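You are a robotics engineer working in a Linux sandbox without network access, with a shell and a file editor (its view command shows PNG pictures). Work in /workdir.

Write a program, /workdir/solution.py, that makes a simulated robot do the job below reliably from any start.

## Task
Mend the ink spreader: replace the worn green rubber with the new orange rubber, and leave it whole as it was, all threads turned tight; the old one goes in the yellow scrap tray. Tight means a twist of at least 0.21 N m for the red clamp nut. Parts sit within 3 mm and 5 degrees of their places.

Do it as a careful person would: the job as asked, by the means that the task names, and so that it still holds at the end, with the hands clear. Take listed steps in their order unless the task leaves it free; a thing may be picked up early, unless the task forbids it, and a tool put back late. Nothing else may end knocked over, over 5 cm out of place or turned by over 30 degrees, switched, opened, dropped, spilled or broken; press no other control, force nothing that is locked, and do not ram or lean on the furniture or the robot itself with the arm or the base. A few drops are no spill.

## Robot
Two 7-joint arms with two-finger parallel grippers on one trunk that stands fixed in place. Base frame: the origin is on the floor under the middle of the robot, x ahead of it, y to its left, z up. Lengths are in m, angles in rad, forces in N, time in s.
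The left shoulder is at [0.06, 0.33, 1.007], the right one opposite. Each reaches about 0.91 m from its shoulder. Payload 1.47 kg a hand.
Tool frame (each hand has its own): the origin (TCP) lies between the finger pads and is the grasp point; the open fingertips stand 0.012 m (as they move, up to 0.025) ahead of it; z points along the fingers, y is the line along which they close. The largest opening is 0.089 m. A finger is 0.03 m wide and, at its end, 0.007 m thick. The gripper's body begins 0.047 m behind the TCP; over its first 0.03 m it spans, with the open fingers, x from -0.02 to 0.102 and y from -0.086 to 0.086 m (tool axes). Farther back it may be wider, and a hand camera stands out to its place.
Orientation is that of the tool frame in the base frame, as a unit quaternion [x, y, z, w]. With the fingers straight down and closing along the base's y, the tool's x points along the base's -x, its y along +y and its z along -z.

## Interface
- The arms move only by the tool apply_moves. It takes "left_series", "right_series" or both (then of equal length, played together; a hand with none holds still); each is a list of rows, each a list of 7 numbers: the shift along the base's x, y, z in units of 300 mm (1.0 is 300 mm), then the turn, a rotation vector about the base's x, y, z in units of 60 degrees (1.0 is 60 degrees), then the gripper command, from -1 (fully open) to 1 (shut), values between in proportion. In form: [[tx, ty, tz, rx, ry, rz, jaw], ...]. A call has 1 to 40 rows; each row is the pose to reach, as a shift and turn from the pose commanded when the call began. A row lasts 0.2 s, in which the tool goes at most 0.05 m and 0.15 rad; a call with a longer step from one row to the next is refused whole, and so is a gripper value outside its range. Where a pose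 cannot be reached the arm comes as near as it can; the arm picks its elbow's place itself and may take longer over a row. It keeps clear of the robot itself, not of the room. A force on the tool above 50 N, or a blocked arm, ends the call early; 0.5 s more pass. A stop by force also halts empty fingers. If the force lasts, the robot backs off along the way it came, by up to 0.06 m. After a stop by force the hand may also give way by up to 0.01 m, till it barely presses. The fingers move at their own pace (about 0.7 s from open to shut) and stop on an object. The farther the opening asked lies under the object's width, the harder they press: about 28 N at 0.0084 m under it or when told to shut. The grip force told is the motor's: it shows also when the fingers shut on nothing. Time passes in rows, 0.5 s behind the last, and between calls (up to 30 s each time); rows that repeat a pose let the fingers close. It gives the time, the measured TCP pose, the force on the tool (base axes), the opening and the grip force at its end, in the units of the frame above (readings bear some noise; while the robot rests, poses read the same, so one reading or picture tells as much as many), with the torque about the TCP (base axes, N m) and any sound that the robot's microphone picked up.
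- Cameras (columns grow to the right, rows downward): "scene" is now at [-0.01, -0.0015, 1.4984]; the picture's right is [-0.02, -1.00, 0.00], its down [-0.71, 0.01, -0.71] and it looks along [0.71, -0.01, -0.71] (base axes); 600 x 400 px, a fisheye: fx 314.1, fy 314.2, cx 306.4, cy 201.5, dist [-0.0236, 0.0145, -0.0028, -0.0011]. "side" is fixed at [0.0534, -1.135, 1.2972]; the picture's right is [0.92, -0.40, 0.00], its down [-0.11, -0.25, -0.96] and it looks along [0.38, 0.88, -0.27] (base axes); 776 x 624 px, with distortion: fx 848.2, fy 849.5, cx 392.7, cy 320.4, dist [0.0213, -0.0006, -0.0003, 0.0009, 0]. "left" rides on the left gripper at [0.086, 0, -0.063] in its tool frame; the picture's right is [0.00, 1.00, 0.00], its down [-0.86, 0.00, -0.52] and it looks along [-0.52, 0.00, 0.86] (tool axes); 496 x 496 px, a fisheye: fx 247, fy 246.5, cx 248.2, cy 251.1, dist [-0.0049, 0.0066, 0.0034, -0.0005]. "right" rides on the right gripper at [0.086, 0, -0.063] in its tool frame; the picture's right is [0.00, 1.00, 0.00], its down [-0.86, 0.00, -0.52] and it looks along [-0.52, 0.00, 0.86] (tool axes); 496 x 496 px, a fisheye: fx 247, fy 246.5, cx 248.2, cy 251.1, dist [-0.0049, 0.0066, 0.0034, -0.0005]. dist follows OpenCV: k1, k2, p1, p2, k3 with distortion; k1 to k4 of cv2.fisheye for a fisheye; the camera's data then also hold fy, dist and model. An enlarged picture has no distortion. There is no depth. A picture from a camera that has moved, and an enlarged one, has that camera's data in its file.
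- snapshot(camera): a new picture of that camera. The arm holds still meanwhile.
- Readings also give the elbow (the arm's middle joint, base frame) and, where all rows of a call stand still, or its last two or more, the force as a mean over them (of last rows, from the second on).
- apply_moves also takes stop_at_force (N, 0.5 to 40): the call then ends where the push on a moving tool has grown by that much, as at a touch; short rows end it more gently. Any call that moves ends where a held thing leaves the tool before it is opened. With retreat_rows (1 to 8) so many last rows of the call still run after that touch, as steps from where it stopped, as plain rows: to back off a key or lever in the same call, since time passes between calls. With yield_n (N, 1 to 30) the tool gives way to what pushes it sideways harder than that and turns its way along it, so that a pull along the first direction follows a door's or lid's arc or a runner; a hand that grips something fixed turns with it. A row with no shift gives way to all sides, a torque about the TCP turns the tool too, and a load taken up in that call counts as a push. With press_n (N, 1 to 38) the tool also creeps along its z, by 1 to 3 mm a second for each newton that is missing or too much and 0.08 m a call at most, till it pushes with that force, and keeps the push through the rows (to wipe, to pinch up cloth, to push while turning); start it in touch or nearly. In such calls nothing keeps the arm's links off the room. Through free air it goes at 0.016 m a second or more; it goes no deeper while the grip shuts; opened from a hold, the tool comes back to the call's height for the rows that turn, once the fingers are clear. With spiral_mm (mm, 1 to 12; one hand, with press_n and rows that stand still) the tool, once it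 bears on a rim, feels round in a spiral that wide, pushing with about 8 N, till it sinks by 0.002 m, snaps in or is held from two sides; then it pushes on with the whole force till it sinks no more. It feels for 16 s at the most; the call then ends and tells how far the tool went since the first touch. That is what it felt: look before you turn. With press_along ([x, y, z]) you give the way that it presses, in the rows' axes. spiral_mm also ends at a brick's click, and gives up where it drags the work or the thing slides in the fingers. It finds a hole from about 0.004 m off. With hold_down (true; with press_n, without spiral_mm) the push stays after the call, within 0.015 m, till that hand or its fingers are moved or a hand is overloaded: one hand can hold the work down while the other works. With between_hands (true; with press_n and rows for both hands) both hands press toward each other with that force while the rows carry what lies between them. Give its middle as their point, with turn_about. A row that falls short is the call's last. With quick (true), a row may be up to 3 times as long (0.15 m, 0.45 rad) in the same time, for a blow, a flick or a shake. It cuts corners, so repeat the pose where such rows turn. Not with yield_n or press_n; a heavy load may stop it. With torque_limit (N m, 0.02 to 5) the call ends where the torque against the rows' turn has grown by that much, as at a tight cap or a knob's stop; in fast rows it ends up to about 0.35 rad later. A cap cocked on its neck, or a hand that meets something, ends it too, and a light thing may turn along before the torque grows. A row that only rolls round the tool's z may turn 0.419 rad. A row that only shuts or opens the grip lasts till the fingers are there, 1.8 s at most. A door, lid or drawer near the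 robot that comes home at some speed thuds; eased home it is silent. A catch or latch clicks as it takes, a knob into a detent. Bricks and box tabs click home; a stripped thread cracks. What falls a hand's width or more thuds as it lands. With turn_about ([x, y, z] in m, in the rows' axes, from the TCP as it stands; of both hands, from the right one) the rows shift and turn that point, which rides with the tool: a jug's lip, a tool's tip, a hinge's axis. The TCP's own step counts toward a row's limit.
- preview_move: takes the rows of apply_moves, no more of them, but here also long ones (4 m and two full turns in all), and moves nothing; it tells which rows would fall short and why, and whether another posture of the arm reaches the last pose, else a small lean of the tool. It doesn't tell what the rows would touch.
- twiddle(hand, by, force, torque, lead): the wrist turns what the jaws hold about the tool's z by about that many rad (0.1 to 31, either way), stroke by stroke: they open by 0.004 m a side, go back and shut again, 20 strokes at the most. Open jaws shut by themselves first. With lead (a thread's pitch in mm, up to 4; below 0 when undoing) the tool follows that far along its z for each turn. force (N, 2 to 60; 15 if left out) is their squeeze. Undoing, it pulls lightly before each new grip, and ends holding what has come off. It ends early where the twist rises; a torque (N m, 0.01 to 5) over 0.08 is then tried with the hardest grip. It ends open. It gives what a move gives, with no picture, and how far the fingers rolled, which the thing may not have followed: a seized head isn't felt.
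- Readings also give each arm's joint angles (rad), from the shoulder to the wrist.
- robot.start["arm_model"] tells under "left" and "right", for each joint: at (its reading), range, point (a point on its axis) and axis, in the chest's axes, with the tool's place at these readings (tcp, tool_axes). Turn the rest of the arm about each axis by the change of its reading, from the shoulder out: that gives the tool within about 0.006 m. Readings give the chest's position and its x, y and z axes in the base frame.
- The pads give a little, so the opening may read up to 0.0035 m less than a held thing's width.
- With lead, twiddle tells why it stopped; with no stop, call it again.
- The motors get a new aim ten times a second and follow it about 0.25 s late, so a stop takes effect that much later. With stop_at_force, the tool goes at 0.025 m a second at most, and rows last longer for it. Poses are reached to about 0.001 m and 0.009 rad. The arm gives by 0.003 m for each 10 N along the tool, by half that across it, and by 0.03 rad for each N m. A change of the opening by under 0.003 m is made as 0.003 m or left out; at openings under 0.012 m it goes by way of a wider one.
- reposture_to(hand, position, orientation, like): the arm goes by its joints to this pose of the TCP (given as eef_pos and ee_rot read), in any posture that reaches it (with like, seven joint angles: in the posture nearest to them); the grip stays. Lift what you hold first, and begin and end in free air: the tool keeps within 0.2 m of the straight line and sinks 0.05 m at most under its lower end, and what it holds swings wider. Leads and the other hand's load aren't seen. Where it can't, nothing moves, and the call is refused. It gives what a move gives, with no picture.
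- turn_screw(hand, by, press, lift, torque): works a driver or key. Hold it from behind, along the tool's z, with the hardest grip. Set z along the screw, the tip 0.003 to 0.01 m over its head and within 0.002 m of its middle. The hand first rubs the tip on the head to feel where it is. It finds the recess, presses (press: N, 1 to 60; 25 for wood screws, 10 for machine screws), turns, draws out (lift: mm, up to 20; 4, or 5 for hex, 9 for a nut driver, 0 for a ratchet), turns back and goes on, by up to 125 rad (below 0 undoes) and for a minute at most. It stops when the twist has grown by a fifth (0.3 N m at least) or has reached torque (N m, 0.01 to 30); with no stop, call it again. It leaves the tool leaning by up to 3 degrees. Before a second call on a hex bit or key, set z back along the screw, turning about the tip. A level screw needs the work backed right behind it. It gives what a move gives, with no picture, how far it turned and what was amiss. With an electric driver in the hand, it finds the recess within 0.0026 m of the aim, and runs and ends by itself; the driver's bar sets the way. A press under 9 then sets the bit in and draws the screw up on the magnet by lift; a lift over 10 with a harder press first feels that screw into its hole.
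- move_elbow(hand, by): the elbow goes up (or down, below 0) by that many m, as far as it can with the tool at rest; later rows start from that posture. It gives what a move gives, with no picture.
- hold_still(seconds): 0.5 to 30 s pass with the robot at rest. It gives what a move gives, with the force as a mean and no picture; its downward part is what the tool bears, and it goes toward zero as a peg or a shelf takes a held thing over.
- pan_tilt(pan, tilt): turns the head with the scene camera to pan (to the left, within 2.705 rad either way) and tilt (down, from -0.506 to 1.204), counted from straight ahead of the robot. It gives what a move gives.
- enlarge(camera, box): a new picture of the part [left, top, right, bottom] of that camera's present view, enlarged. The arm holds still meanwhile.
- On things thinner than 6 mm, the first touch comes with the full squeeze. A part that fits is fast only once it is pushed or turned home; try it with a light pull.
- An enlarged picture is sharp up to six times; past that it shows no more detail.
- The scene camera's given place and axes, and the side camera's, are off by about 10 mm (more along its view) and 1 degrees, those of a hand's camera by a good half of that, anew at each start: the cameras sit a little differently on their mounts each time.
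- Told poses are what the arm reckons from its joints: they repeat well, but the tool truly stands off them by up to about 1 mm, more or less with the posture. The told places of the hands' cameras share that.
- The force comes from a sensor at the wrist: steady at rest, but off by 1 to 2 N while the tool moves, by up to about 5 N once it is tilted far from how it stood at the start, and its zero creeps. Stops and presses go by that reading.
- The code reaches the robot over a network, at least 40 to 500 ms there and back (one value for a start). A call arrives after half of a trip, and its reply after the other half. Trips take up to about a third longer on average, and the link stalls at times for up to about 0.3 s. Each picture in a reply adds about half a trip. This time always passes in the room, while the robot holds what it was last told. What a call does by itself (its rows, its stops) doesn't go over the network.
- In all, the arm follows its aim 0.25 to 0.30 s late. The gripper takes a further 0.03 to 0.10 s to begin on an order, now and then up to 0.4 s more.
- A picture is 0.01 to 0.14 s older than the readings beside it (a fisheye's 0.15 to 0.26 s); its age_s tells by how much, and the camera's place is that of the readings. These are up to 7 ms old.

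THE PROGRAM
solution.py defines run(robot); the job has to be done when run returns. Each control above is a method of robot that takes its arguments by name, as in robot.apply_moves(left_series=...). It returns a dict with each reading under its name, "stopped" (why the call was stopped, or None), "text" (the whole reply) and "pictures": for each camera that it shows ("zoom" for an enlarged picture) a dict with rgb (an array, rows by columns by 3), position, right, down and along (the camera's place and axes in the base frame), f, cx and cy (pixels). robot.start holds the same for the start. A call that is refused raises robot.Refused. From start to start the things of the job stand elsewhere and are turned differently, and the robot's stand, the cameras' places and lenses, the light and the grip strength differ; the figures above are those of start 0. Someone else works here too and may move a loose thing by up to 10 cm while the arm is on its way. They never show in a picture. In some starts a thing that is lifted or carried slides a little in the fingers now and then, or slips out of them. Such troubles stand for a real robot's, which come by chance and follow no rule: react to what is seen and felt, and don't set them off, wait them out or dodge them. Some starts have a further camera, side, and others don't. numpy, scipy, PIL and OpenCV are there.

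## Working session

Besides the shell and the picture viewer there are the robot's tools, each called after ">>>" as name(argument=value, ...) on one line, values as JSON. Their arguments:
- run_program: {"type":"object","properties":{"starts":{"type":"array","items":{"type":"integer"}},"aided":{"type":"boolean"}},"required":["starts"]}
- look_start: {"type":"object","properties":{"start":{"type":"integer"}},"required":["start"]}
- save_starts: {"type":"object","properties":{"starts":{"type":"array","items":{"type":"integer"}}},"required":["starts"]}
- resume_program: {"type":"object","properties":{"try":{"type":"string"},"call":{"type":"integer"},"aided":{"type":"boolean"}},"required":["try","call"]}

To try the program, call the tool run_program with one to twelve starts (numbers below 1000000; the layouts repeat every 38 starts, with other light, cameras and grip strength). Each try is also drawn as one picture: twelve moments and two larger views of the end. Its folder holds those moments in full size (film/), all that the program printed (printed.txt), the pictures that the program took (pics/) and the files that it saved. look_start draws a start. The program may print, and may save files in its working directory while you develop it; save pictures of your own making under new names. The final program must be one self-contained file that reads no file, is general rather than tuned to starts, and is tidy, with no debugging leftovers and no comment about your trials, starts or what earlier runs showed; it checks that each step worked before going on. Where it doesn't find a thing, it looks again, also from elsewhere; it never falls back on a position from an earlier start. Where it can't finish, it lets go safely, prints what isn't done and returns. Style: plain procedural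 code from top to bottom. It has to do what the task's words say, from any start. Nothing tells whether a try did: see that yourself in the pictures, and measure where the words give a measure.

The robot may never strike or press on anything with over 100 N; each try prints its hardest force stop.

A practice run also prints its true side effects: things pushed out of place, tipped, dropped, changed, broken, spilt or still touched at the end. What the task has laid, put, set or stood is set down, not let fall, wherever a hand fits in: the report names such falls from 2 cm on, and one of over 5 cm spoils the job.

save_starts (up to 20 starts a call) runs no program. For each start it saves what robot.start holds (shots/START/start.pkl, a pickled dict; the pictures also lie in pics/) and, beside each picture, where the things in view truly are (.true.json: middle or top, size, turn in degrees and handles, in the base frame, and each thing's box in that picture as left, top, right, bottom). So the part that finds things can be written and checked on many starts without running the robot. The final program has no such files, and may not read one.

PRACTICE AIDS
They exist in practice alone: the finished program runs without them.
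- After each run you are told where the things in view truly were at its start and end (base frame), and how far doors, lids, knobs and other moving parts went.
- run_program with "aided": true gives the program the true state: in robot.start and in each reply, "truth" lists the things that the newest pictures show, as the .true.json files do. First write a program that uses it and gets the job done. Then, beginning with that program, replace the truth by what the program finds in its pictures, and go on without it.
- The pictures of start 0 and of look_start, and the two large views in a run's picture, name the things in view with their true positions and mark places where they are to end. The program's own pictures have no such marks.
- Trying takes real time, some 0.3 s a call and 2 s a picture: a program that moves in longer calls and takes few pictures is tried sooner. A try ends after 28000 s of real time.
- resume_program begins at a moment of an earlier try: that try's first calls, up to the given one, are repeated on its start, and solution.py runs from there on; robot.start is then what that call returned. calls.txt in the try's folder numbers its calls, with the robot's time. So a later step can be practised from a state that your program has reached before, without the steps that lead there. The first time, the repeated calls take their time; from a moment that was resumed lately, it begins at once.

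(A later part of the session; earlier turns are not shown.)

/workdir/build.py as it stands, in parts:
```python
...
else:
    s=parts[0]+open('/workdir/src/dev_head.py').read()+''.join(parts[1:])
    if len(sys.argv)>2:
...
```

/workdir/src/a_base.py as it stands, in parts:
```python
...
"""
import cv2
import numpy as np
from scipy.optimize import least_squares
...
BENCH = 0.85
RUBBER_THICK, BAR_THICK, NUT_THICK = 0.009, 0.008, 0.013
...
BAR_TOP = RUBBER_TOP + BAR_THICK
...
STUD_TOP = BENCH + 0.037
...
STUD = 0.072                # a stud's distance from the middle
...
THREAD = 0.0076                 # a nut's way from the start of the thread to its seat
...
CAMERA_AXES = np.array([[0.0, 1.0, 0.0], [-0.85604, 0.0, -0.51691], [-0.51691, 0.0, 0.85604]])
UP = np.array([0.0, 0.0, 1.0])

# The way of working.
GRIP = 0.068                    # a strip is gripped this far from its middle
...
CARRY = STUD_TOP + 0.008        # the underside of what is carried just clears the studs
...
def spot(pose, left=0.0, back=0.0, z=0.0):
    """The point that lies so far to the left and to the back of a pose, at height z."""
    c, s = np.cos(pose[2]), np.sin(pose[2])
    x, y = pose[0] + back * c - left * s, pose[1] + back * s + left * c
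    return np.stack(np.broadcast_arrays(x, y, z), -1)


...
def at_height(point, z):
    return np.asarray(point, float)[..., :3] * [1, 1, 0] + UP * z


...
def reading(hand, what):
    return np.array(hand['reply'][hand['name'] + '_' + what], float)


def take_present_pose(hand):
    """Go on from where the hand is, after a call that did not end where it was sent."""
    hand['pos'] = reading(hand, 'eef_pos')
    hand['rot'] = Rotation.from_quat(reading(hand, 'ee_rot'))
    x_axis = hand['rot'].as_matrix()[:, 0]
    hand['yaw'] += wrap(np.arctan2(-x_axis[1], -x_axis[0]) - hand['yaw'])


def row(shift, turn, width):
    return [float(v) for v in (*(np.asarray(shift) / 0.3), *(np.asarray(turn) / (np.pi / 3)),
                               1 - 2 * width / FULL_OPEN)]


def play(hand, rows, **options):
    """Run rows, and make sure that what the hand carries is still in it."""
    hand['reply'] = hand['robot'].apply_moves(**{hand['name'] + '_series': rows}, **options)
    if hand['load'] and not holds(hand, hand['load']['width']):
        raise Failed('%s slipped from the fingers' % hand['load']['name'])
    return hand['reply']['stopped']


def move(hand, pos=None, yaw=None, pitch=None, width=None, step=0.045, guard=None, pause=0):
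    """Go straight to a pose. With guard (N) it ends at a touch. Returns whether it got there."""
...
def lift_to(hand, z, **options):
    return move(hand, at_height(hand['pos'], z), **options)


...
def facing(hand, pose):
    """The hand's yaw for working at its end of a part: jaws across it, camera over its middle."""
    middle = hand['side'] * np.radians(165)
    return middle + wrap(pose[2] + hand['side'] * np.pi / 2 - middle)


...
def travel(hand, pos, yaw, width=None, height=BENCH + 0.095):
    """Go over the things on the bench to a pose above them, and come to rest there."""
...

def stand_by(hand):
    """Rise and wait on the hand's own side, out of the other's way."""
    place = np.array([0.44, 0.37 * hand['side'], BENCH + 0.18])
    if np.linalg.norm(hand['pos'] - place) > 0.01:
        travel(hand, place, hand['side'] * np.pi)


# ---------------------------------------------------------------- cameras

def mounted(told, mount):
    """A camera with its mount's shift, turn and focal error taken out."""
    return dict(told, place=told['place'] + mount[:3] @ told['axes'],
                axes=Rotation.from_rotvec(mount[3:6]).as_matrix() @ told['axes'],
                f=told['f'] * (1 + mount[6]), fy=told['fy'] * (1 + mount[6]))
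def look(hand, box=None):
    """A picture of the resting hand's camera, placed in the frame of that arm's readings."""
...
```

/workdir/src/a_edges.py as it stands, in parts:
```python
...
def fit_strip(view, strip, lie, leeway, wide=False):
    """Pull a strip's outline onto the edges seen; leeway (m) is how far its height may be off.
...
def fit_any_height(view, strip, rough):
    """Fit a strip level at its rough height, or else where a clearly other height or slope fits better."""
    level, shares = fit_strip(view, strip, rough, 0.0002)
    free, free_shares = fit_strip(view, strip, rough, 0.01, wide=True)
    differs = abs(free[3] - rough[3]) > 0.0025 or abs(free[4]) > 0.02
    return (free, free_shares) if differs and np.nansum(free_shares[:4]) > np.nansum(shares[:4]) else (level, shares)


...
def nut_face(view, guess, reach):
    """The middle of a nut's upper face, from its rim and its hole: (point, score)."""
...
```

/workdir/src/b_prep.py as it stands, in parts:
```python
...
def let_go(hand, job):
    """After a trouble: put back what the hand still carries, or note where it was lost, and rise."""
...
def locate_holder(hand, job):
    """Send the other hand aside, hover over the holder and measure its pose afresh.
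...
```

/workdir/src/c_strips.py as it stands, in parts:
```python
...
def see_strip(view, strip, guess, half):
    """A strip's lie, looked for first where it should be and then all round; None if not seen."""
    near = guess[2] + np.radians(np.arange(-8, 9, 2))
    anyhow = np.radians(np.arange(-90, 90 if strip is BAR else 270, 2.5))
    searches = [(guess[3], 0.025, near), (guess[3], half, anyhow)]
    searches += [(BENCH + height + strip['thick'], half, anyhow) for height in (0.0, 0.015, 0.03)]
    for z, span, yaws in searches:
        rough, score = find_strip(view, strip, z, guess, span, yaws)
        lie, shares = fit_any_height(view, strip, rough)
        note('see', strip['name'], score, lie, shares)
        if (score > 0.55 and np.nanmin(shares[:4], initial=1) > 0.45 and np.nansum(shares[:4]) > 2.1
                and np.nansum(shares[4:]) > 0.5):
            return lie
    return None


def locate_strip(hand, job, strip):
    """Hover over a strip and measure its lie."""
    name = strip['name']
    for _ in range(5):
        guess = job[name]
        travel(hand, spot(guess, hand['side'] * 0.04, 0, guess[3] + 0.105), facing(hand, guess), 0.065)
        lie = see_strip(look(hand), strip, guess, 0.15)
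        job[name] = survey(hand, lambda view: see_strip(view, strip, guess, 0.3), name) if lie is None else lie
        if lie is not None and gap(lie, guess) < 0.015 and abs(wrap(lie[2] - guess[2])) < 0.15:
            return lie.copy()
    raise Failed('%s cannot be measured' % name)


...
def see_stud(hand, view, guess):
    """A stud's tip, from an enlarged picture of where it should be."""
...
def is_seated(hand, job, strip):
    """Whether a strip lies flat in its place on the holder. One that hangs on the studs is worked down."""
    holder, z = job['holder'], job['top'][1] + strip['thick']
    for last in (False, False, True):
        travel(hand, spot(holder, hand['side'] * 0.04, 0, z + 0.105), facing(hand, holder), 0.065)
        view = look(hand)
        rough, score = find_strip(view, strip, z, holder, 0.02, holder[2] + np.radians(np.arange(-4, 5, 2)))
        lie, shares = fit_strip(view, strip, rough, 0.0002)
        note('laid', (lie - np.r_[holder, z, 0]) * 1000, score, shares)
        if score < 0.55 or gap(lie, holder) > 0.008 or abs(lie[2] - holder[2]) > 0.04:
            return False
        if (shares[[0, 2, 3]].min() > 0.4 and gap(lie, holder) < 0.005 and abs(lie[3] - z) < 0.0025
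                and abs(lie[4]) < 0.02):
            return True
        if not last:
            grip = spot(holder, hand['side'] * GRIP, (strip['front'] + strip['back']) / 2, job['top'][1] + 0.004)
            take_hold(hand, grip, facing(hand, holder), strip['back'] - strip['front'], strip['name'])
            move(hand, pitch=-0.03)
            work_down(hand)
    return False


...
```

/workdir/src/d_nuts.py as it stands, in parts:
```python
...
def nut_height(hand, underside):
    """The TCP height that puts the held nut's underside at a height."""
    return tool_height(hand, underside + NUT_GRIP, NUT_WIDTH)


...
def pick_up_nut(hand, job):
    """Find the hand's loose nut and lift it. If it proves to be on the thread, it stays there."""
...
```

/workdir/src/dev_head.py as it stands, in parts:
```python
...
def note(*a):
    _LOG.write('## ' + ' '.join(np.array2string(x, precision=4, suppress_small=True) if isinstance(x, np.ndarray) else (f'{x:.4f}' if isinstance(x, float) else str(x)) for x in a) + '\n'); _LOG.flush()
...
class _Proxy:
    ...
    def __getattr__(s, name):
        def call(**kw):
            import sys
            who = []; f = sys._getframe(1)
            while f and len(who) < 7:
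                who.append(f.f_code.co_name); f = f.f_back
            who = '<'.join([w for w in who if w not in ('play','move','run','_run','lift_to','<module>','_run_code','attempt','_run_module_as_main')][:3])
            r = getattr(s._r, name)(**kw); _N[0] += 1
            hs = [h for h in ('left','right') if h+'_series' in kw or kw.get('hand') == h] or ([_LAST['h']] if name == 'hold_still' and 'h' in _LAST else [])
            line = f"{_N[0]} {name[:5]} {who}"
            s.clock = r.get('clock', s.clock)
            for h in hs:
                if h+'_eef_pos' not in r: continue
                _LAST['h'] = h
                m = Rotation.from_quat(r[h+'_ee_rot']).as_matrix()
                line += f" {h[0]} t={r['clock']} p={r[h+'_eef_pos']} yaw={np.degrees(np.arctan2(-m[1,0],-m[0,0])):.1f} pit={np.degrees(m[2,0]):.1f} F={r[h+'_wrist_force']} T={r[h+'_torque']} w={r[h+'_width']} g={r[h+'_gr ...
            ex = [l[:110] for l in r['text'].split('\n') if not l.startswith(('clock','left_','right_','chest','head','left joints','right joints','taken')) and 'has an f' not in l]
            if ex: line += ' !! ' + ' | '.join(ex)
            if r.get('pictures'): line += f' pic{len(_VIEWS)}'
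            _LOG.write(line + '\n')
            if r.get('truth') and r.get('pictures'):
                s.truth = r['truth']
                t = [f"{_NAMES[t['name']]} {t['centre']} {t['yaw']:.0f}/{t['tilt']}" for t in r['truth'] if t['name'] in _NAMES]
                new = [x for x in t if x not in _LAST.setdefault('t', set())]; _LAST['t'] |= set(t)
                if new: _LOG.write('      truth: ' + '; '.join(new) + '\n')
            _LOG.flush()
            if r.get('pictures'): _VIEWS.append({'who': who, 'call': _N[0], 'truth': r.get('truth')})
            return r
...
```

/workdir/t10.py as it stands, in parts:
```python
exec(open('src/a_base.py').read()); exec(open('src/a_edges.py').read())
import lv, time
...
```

```bash
cd /workdir; for r in runs/01[89]* runs/02*; do echo $r $(grep '^## nut on' $r/log.txt | awk '{printf "%.1f ", $4*1000}') '|' $(grep -c '^## studs apart' $r/log.txt) $(grep -c '^## laid' $r/log.txt); done
python3 - <<'E'
p='src/a_base.py'; s=open(p).read()
old=s[s.index("def stand_by(hand):"):s.index("# ---------------------------------------------------------------- cameras")]
new='''def stand_by(hand):
    """Rise and wait on the hand's own side, out of the other's way, with the shoulder unwound."""
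    place, yaw = np.array([0.44, 0.37 * hand['side'], BENCH + 0.18]), hand['side'] * np.pi
    if np.linalg.norm(hand['pos'] - place) > 0.01:
        travel(hand, place, yaw)
    if abs(reading(hand, 'joint angles')[0]) > 1.3:
        with suppress(hand['robot'].Refused):
            hand['reply'] = hand['robot'].reposture_to(hand=hand['name'], position=place.tolist(), like=ELBOW_UP,
                                                       orientation=orientation(yaw).as_quat().tolist())
            take_present_pose(hand)


'''
s=s.replace(old,new)
s=s.replace('import cv2\n','from contextlib import suppress\n\nimport cv2\n',1)
s=s.replace("UP = np.array([0.0, 0.0, 1.0])\n","UP = np.array([0.0, 0.0, 1.0])\nELBOW_UP = [0.3, -0.35, -0.3, 2.2, -0.1, 1.3, 0.0]      # an arm's joint angles while it waits\n")
open(p,'w').write(s)
p='src/e_main.py'; s=open(p).read()
s=s.replace("""    for _ in range(5):
        try:
            step(""","""    for again in range(5):
        try:
            if again:
                stand_by(hand)
            step(""")
open(p,'w').write(s)
p='src/c_strips.py'; s=open(p).read()
s=s.replace("""        lie, shares = fit_strip(view, strip, rough, 0.0002)
        note('laid'""","""        lie, shares = fit_any_height(view, strip, rough)
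        note('laid'""")
open(p,'w').write(s)
p='src/dev_head.py'; s=open(p).read()
s=s.replace("q7={r[h+'_joint angles'][6]}","q={np.round(r[h+'_joint angles'],1).tolist()}")
s=s.replace("l[:110]","l[:200]")
open(p,'w').write(s)
E
cat > e5.py <<'E'

def extra(left, right, job):
    hand = left
    locate_holder(hand, job); pick_up_nut(hand, job)
    side, holder = hand['side'], job['holder']
    yaw = facing(hand, holder)
    for mode in ('spiral', 'sway'):
      for l, b in ((0.0018, 0), (-0.0018, 0), (0, 0.0018), (0, -0.0018), (0.002, 0.002)):
        travel(hand, spot(holder, side * (STUD + 0.035), 0, nut_height(hand, CARRY)), yaw)
        view = look(hand)
        tip = see_stud(hand, view, spot(holder, side * STUD))
        holder[:2] += (tip - spot(holder, side * STUD))[:2]
        tool = reading(hand, 'eef_pos')
        middle, score = nut_face(view, at_height(tool, tool[2] - nut_height(hand, -NUT_THICK)), 0.005)
        aim = tip - (middle - tool) + spot([0, 0, holder[2]], l, b)
        travel(hand, at_height(aim, hand['pos'][2]), yaw)
        move(hand, at_height(aim, nut_height(hand, STUD_TOP + 0.002)), yaw, pause=2)
        seat = nut_height(hand, BAR_TOP + THREAD)
        lift_to(hand, seat - 0.003, step=0.002, guard=3)
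        z1 = reading(hand, 'eef_pos')[2] - seat
        if mode == 'spiral':
            play(hand, [row(np.zeros(3), np.zeros(3), 0.0)] * 3, press_n=4, spiral_mm=3)
        else:
            sway = [spot([0, 0, hand['yaw']], 0.002 * np.sin(phase), 0.0012 * np.sin(phase / 3)) for phase in np.arange(1, 19) * np.pi / 3]
            play(hand, [row(shift, np.zeros(3), 0.0) for shift in sway], press_n=3)
        take_present_pose(hand)
        note('TRIAL', mode, l, b, z1, reading(hand, 'eef_pos')[2] - seat, (reading(hand, 'eef_pos') - (tip - (middle - tool)))[:2] * 1000, reading(hand, 'wrist_force'), (middle - tool)[:2] * 1000)
        lift_to(hand, nut_height(hand, CARRY), step=0.004)
    let_go(hand, job)
    stand_by(hand)
    for h in (left, right):
        h['reply'] = h['robot'].hold_still(seconds=0.5)
        place, yaw = h['pos'], h['yaw']
        for like in ([2.14, 0.48, -2.4, 2.18, 0.32, 1.33, -0.4], ELBOW_UP):
            h['reply'] = h['robot'].reposture_to(hand=h['name'], position=place.tolist(), like=like, orientation=orientation(yaw).as_quat().tolist())
            take_present_pose(h); note('TRIAL', h['reply']['text'][:300].replace('\n', ' | '), reading(h, 'joint angles'), h['yaw'])
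            look(h)
    return True
E
grep STEP runs/020_start770/log.txt | sed -n 13p; ./build.py dev 020_start770 12 e5.py
```

```text
runs/018_start38 3.2 -1.2 -0.3 | 2 7
runs/018_start54 -0.4 -0.5 | 2 6
runs/018_start62 2.7 0.9 -0.3 | 2 3
runs/018_start72 | 3 16
runs/019_start768 -1.6 0.1 | 2 6
runs/019_start776 -0.8 -0.7 | 2 3
runs/019_start781 2.9 -1.5 -0.5 | 2 4
runs/019_start794 -0.9 -0.2 | 2 2
runs/020_start761 | 0 0
runs/020_start763 -0.9 -0.1 | 2 2
runs/020_start764 -1.4 -0.4 | 2 2
runs/020_start767 1.1 -0.0 | 2 2
runs/020_start770 2.9 2.3 3.0 3.2 3.1 -0.6 -0.6 | 2 2
runs/020_start773 -0.7 3.9 4.0 -0.8 | 2 2
runs/020_start779 -1.2 2.6 4.4 4.2 3.8 -0.3 | 2 2
runs/020_start780 -0.5 -0.7 | 2 2
runs/020_start784 -1.5 -0.6 | 2 2
runs/020_start789 -1.0 -0.1 | 2 2
runs/020_start792 -0.7 -0.2 | 2 2
runs/020_start797 -1.2 -0.4 | 2 2
## STEP put the left nut on 309 495.2000
unused: []
1447 solution.py
```

>>> resume_program(try="020_start770", call=309, aided=true)

```text
start 770: the program ran to its end; ended at 716 s after 109 calls; force stops 0; side effects: none; picture: runs/021_start770/film.png
truly, at the start (base frame, m): spreader holder middle [0.663, 0.036, 0.868], turned -82.0 degrees; new orange rubber middle [0.673, 0.334, 0.87], turned -103.0 degrees; clamp bar middle [0.627, 0.031, 0.871], turned -82.0 degrees; red clamp nut middle [0.617, 0.103, 0.881], turned -82.0 degrees; red clamp nut middle [0.637, -0.04, 0.881], turned -82.0 degrees; worn green rubber middle [0.618, 0.03, 0.862], turned -82.0 degrees; scrap top [0.663, -0.247, 0.854], turned -96.0 degrees
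truly, at the end (base frame, m): spreader holder middle [0.639, 0.044, 0.868], turned -98.0 degrees; new orange rubber middle [0.594, 0.05, 0.862], turned -98.0 degrees; clamp bar middle [0.602, 0.049, 0.871], turned -98.0 degrees; red clamp nut middle [0.671, 0.116, 0.856], turned 159.0 degrees; red clamp nut middle [0.674, -0.049, 0.856], turned -59.0 degrees; worn green rubber middle [0.663, -0.249, 0.858], turned -96.0 degrees; scrap top [0.663, -0.247, 0.854], turned -96.0 degrees; first near wing screw middle [0.488, -0.596, 0.875], turned to 0.0 degrees (shut 0.0, open 180.0); rubber stock board middle [0.673, 0.334, 0.858], turned -103.0 degrees; first near register stop middle [0.492, -0.596, 0.843], slid to 0.0 (shut -0.04, open 0.04); yellow scrap tray middle [0.663, -0.247, 0.862], turned -96.0 degrees; front panel of the first station middle [0.727, -0.582, 0.85], its own corners [[0.688, -0.425, 0.85], [0.684, -0.725, 0.85], [0.79, -0.749, 0.85], [0.802, -0.431, 0.85]], 100% lying open
truly, parts that move: first near wing screw turns from 0 (shut) to 180 (open) degrees: 0 at the start, 0 to 0 on the way, 0 at the end; first near register stop slides from -40 (shut) to 40 (open) mm: 0 at the start, 0 to 0 on the way, 0 at the end
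```

```bash
cd /workdir; grep 'TRIAL\|!!' runs/021_start770/log.txt; ls; wc -l src/*
```

```text
17 apply extra l t=518.7 p=[0.6087, 0.1071, 0.9088] yaw=90.9 pit=-0.1 F=[0.2, -0.4, 0.4] T=[0.02, 0.0, 0.0] w=0.0308 g=27.2 q=[0.3, 0.5, 0.1, 1.6, -0.0, 1.1, -1.1] !! stopped in row 5 (left hand): the force on the tool changed by as much as was asked; the commanded pose now lies on the row's line, as far along as the tool got
18 apply extra l t=536.0 p=[0.6065, 0.1032, 0.908] yaw=90.3 pit=-0.0 F=[2.4, -1.2, 2.3] T=[0.0, 0.05, 0.04] w=0.03 g=26.3 q=[0.3, 0.5, 0.1, 1.6, -0.0, 1.1, -1.1] !! the left tool went since the first touch: [-0.0019, -0.004, -0.0006]
## TRIAL spiral 0.0018 0 -0.0015 -0.0023 [-2.6281 -1.7542] [ 2.4 -1.2  2.3] [-0.1  1.4]
25 apply extra l t=543.5 p=[0.6077, 0.1022, 0.9128] yaw=91.9 pit=-0.2 F=[-0.1, 0.4, 0.4] T=[-0.05, 0.0, 0.01] w=0.0296 g=25.3 q=[0.3, 0.5, 0.1, 1.6, -0.1, 1.1, -1.1] !! stopped in row 3 (left hand): the force on the tool changed by as much as was asked; the commanded pose now lies on the row's line, as far along as the tool got
26 apply extra l t=560.9 p=[0.6068, 0.1084, 0.9079] yaw=90.6 pit=0.1 F=[-1.5, 0.6, 4.9] T=[0.02, 0.03, -0.02] w=0.0296 g=24.8 q=[0.3, 0.5, 0.1, 1.6, -0.0, 1.1, -1.1] !! the left tool went since the first touch: [-0.0003, 0.0062, -0.0046]
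## TRIAL spiral -0.0018 0 0.0025 -0.0024 [-0.2281  5.0458] [-1.5  0.6  4.9] [-0.2  1.7]
33 apply extra l t=568.4 p=[0.6122, 0.103, 0.9124] yaw=92.3 pit=-0.1 F=[0.0, 0.4, 0.1] T=[-0.03, 0.04, 0.01] w=0.0296 g=24.8 q=[0.3, 0.5, 0.1, 1.6, -0.1, 1.1, -1.1] !! stopped in row 3 (left hand): the force on the tool changed by as much as was asked; the commanded pose now lies on the row's line, as far along as the tool got
34 apply extra l t=580.3 p=[0.6142, 0.0956, 0.9005] yaw=92.4 pit=-0.1 F=[0.2, 0.3, 0.7] T=[-0.06, 0.01, 0.02] w=0.0296 g=25.0 q=[0.3, 0.5, 0.1, 1.6, -0.1, 1.1, -1.1] !! the left tool went since the first touch: [0.0016, -0.0072, -0.0118] | stopped in row 3 (left hand): it sank and bears again, or is held from two sides; the commanded pose is now the measured one
## TRIAL spiral 0 0.0018 0.0021 -0.0098 [ 5.3719 -6.8542] [0.2 0.3 0.7] [-0.2  2. ]
41 apply extra l t=588.6 p=[0.6084, 0.1049, 0.9123] yaw=91.2 pit=-0.1 F=[0.2, 0.3, 0.6] T=[-0.02, 0.06, 0.01] w=0.0296 g=25.3 q=[0.3, 0.5, 0.1, 1.6, -0.1, 1.1, -1.1] !! stopped in row 5 (left hand): the force on the tool changed by as much as was asked; the commanded pose now lies on the row's line, as far along as the tool got
42 apply extra l t=601.0 p=[0.6111, 0.0977, 0.9005] yaw=91.2 pit=-0.2 F=[-0.2, 0.3, 0.8] T=[-0.03, 0.01, 0.01] w=0.0296 g=25.3 q=[0.3, 0.5, 0.1, 1.6, -0.1, 1.1, -1.1] !! the left tool went since the first touch: [0.0026, -0.0076, -0.0116] | stopped in row 3 (left hand): it sank and bears again, or is held from two sides; the commanded pose is now the measured one
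## TRIAL spiral 0 -0.0018 0.0020 -0.0098 [ 1.2719 -7.6542] [-0.2  0.3  0.8] [-0.2  2.2]
49 apply extra l t=609.3 p=[0.6143, 0.1091, 0.9122] yaw=91.1 pit=0.2 F=[0.3, 0.3, 0.8] T=[-0.02, 0.07, 0.01] w=0.0296 g=24.4 q=[0.3, 0.5, 0.1, 1.6, -0.1, 1.1, -1.1] !! stopped in row 5 (left hand): the force on the tool changed by as much as was asked; the commanded pose now lies on the row's line, as far along as the tool got
50 apply extra l t=621.7 p=[0.6119, 0.1014, 0.9006] yaw=91.5 pit=0.2 F=[0.3, 0.1, 1.0] T=[-0.02, 0.07, 0.01] w=0.0296 g=25.2 q=[0.3, 0.5, 0.1, 1.6, -0.1, 1.1, -1.1] !! the left tool went since the first touch: [-0.0021, -0.0077, -0.0119] | stopped in row 3 (left hand): it sank and bears again, or is held from two sides; the commanded pose is now the measured one
## TRIAL spiral 0.0020 0.0020 0.0019 -0.0097 [ 0.4719 -6.0542] [0.3 0.1 1. ] [-0.3  2.4]
57 apply extra l t=629.9 p=[0.6143, 0.1128, 0.9125] yaw=91.3 pit=0.0 F=[0.4, 0.0, 0.6] T=[0.0, 0.03, 0.01] w=0.0296 g=25.4 q=[0.3, 0.5, 0.2, 1.6, -0.1, 1.1, -1.1] !! stopped in row 4 (left hand): the force on the tool changed by as much as was asked; the commanded pose now lies on the row's line, as far along as the tool got
## TRIAL sway 0.0018 0 0.0022 0.0019 [0.0719 1.0458] [ 0.7 -0.5  2.7] [-0.2  2.4]
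65 apply extra l t=641.7 p=[0.6147, 0.1096, 0.9121] yaw=91.3 pit=0.0 F=[-0.1, -0.1, 0.1] T=[-0.08, 0.01, 0.01] w=0.0296 g=25.3 q=[0.2, 0.5, 0.2, 1.6, -0.1, 1.1, -1.1] !! stopped in row 5 (left hand): the force on the tool changed by as much as was asked; the commanded pose now lies on the row's line, as far along as the tool got
## TRIAL sway -0.0018 0 0.0018 -0.0019 [ 0.8719 -2.1542] [ 1.2 -1.8  2.6] [-0.2  2. ]
73 apply extra l t=653.5 p=[0.6147, 0.1137, 0.9125] yaw=91.3 pit=-0.1 F=[0.5, 0.1, 0.4] T=[-0.02, 0.06, 0.01] w=0.0296 g=25.2 q=[0.2, 0.5, 0.2, 1.6, -0.1, 1.1, -1.1] !! stopped in row 3 (left hand): the force on the tool changed by as much as was asked; the commanded pose now lies on the row's line, as far along as the tool got
## TRIAL sway 0 0.0018 0.0022 0.0020 [1.6719 0.4458] [ 0.8 -0.6  3.4] [-0.5  2. ]
81 apply extra l t=665.4 p=[0.6113, 0.113, 0.9123] yaw=91.4 pit=-0.1 F=[0.3, 0.2, 0.4] T=[-0.02, 0.05, 0.01] w=0.0296 g=24.6 q=[0.2, 0.5, 0.2, 1.6, -0.1, 1.1, -1.1] !! stopped in row 4 (left hand): the force on the tool changed by as much as was asked; the commanded pose now lies on the row's line, as far along as the tool got
## TRIAL sway 0 -0.0018 0.0020 0.0019 [-2.5281 -0.1542] [ 0.9 -0.4  2.5] [-0.4  1.9]
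89 apply extra l t=677.1 p=[0.616, 0.115, 0.9123] yaw=91.5 pit=-0.1 F=[-0.1, -0.1, 0.5] T=[0.04, 0.02, 0.01] w=0.0296 g=25.6 q=[0.2, 0.5, 0.2, 1.6, -0.1, 1.1, -1.1] !! stopped in row 4 (left hand): the force on the tool changed by as much as was asked; the commanded pose now lies on the row's line, as far along as the tool got
## TRIAL sway 0.0020 0.0020 0.0020 0.0021 [1.7719 1.9458] [ 0.7 -0.6  2.9] [-0.1  2.2]
94 apply lower_to_touch<let_go<extra l t=689.8 p=[0.6711, 0.1177, 0.8757] yaw=91.5 pit=0.4 F=[0.2, 0.2, 0.4] T=[-0.01, 0.06, 0.01] w=0.0296 g=24.8 q=[0.2, 0.7, 0.2, 1.3, -0.1, 1.1, -1.2] !! stopped in row 17 (left hand): the force on the tool changed by as much as was asked; the commanded pose now lies on the row's line, as far along as the tool got
95 apply lower_to_touch<let_go<extra l t=691.0 p=[0.6713, 0.1175, 0.8757] yaw=91.5 pit=0.4 F=[0.3, 0.1, 0.5] T=[0.01, 0.06, 0.01] w=0.0296 g=25.3 q=[0.2, 0.7, 0.2, 1.3, -0.1, 1.1, -1.2] !! stopped in row 1 (left hand): the force on the tool changed by as much as was asked; the commanded pose now lies on the row's line, as far along as the tool got
## TRIAL clock: 701.6 | left_eef_pos: [0.4401, 0.3701, 1.0296] | left_ee_rot: [1.0, 0.0, 0.002, 0.001] | left_wrist_force: [0.0, 0.2, -0.2] | left_torque: [-0.01, 0.0, 0.0] | left_width: 0.0456 | left_grasp_force: 0.0 | left_joint angles: [2.053, 0.508, -2.34, 2.176, 0.37, 1.349, -0.442] | left_elbow: [0.042, 0.2138, 1.281] [ 2.053  0.508 -2.34   2.176  0.37   1.349 -0.442] 3.1416
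## TRIAL clock: 705.2 | left_eef_pos: [0.4401, 0.3699, 1.0298] | left_ee_rot: [1.0, -0.001, 0.0, 0.002] | left_wrist_force: [0.1, -0.1, 0.0] | left_torque: [0.02, 0.02, 0.01] | left_width: 0.0456 | left_grasp_force: 0.1 | left_joint angles: [0.274, -0.347, -0.326, 2.189, -0.11, 1.285, -0.007] | left_elbow: [0.0139, 0.3609,  [ 0.274 -0.347 -0.326  2.189 -0.11   1.285 -0.007] 3.1396
## TRIAL clock: 710.0 | left_eef_pos: [0.4402, 0.37, 1.0295] | left_ee_rot: [1.0, -0.002, -0.001, 0.002] | left_wrist_force: [0.6, 0.2, -0.1] | left_torque: [-0.02, 0.09, 0.01] | left_width: 0.0456 | left_grasp_force: 0.2 | left_joint angles: [0.276, -0.346, -0.328, 2.187, -0.112, 1.286, -0.007] | left_elbow: [0.0139, 0.360 [ 2.049  0.51  -2.339  2.176  0.372  1.349 -0.442] -3.1416
## TRIAL clock: 716.0 | left_eef_pos: [0.4402, 0.37, 1.0295] | left_ee_rot: [1.0, -0.002, -0.001, 0.002] | left_wrist_force: [0.0, 0.5, 0.0] | left_torque: [-0.07, 0.01, 0.01] | left_width: 0.0456 | left_grasp_force: 0.1 | left_joint angles: [0.274, -0.346, -0.328, 2.187, -0.112, 1.285, -0.007] | left_elbow: [0.0139, 0.3609 [ 0.286 -0.351 -0.339  2.189 -0.115  1.285  0.002] -3.1456
S.py
__pycache__
build.py
build.sh
cal007.pkl
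cal_test.py
e1.py
e2.py
e3.py
e4.py
e5.py
layouts.pkl
layouts.txt
lg.sh
lv.py
mkstate.py
mont.py
pics
runs
shots
solution.py
src
src_old1
start0
sv.py
t1.py
t10.py
t11.py
t12.py
t13.py
t14.py
t15.py
t16.py
t17.py
t18.py
t19.py
t2.py
t20.py
t21.py
t3.py
t4.py
t5.py
t6.py
t7.py
t8.py
t9.py
undefined.py
vis.py
viz
xlib.py
  395 src/a_base.py
  153 src/a_edges.py
  205 src/b_prep.py
  269 src/c_strips.py
  249 src/d_nuts.py
   56 src/dev_head.py
   69 src/e_main.py
    9 src/state.py
   82 src/x1.py
   37 src/x2.py
   16 src/x3.py
   33 src/x4.py
   23 src/x5.py
 1596 total
```

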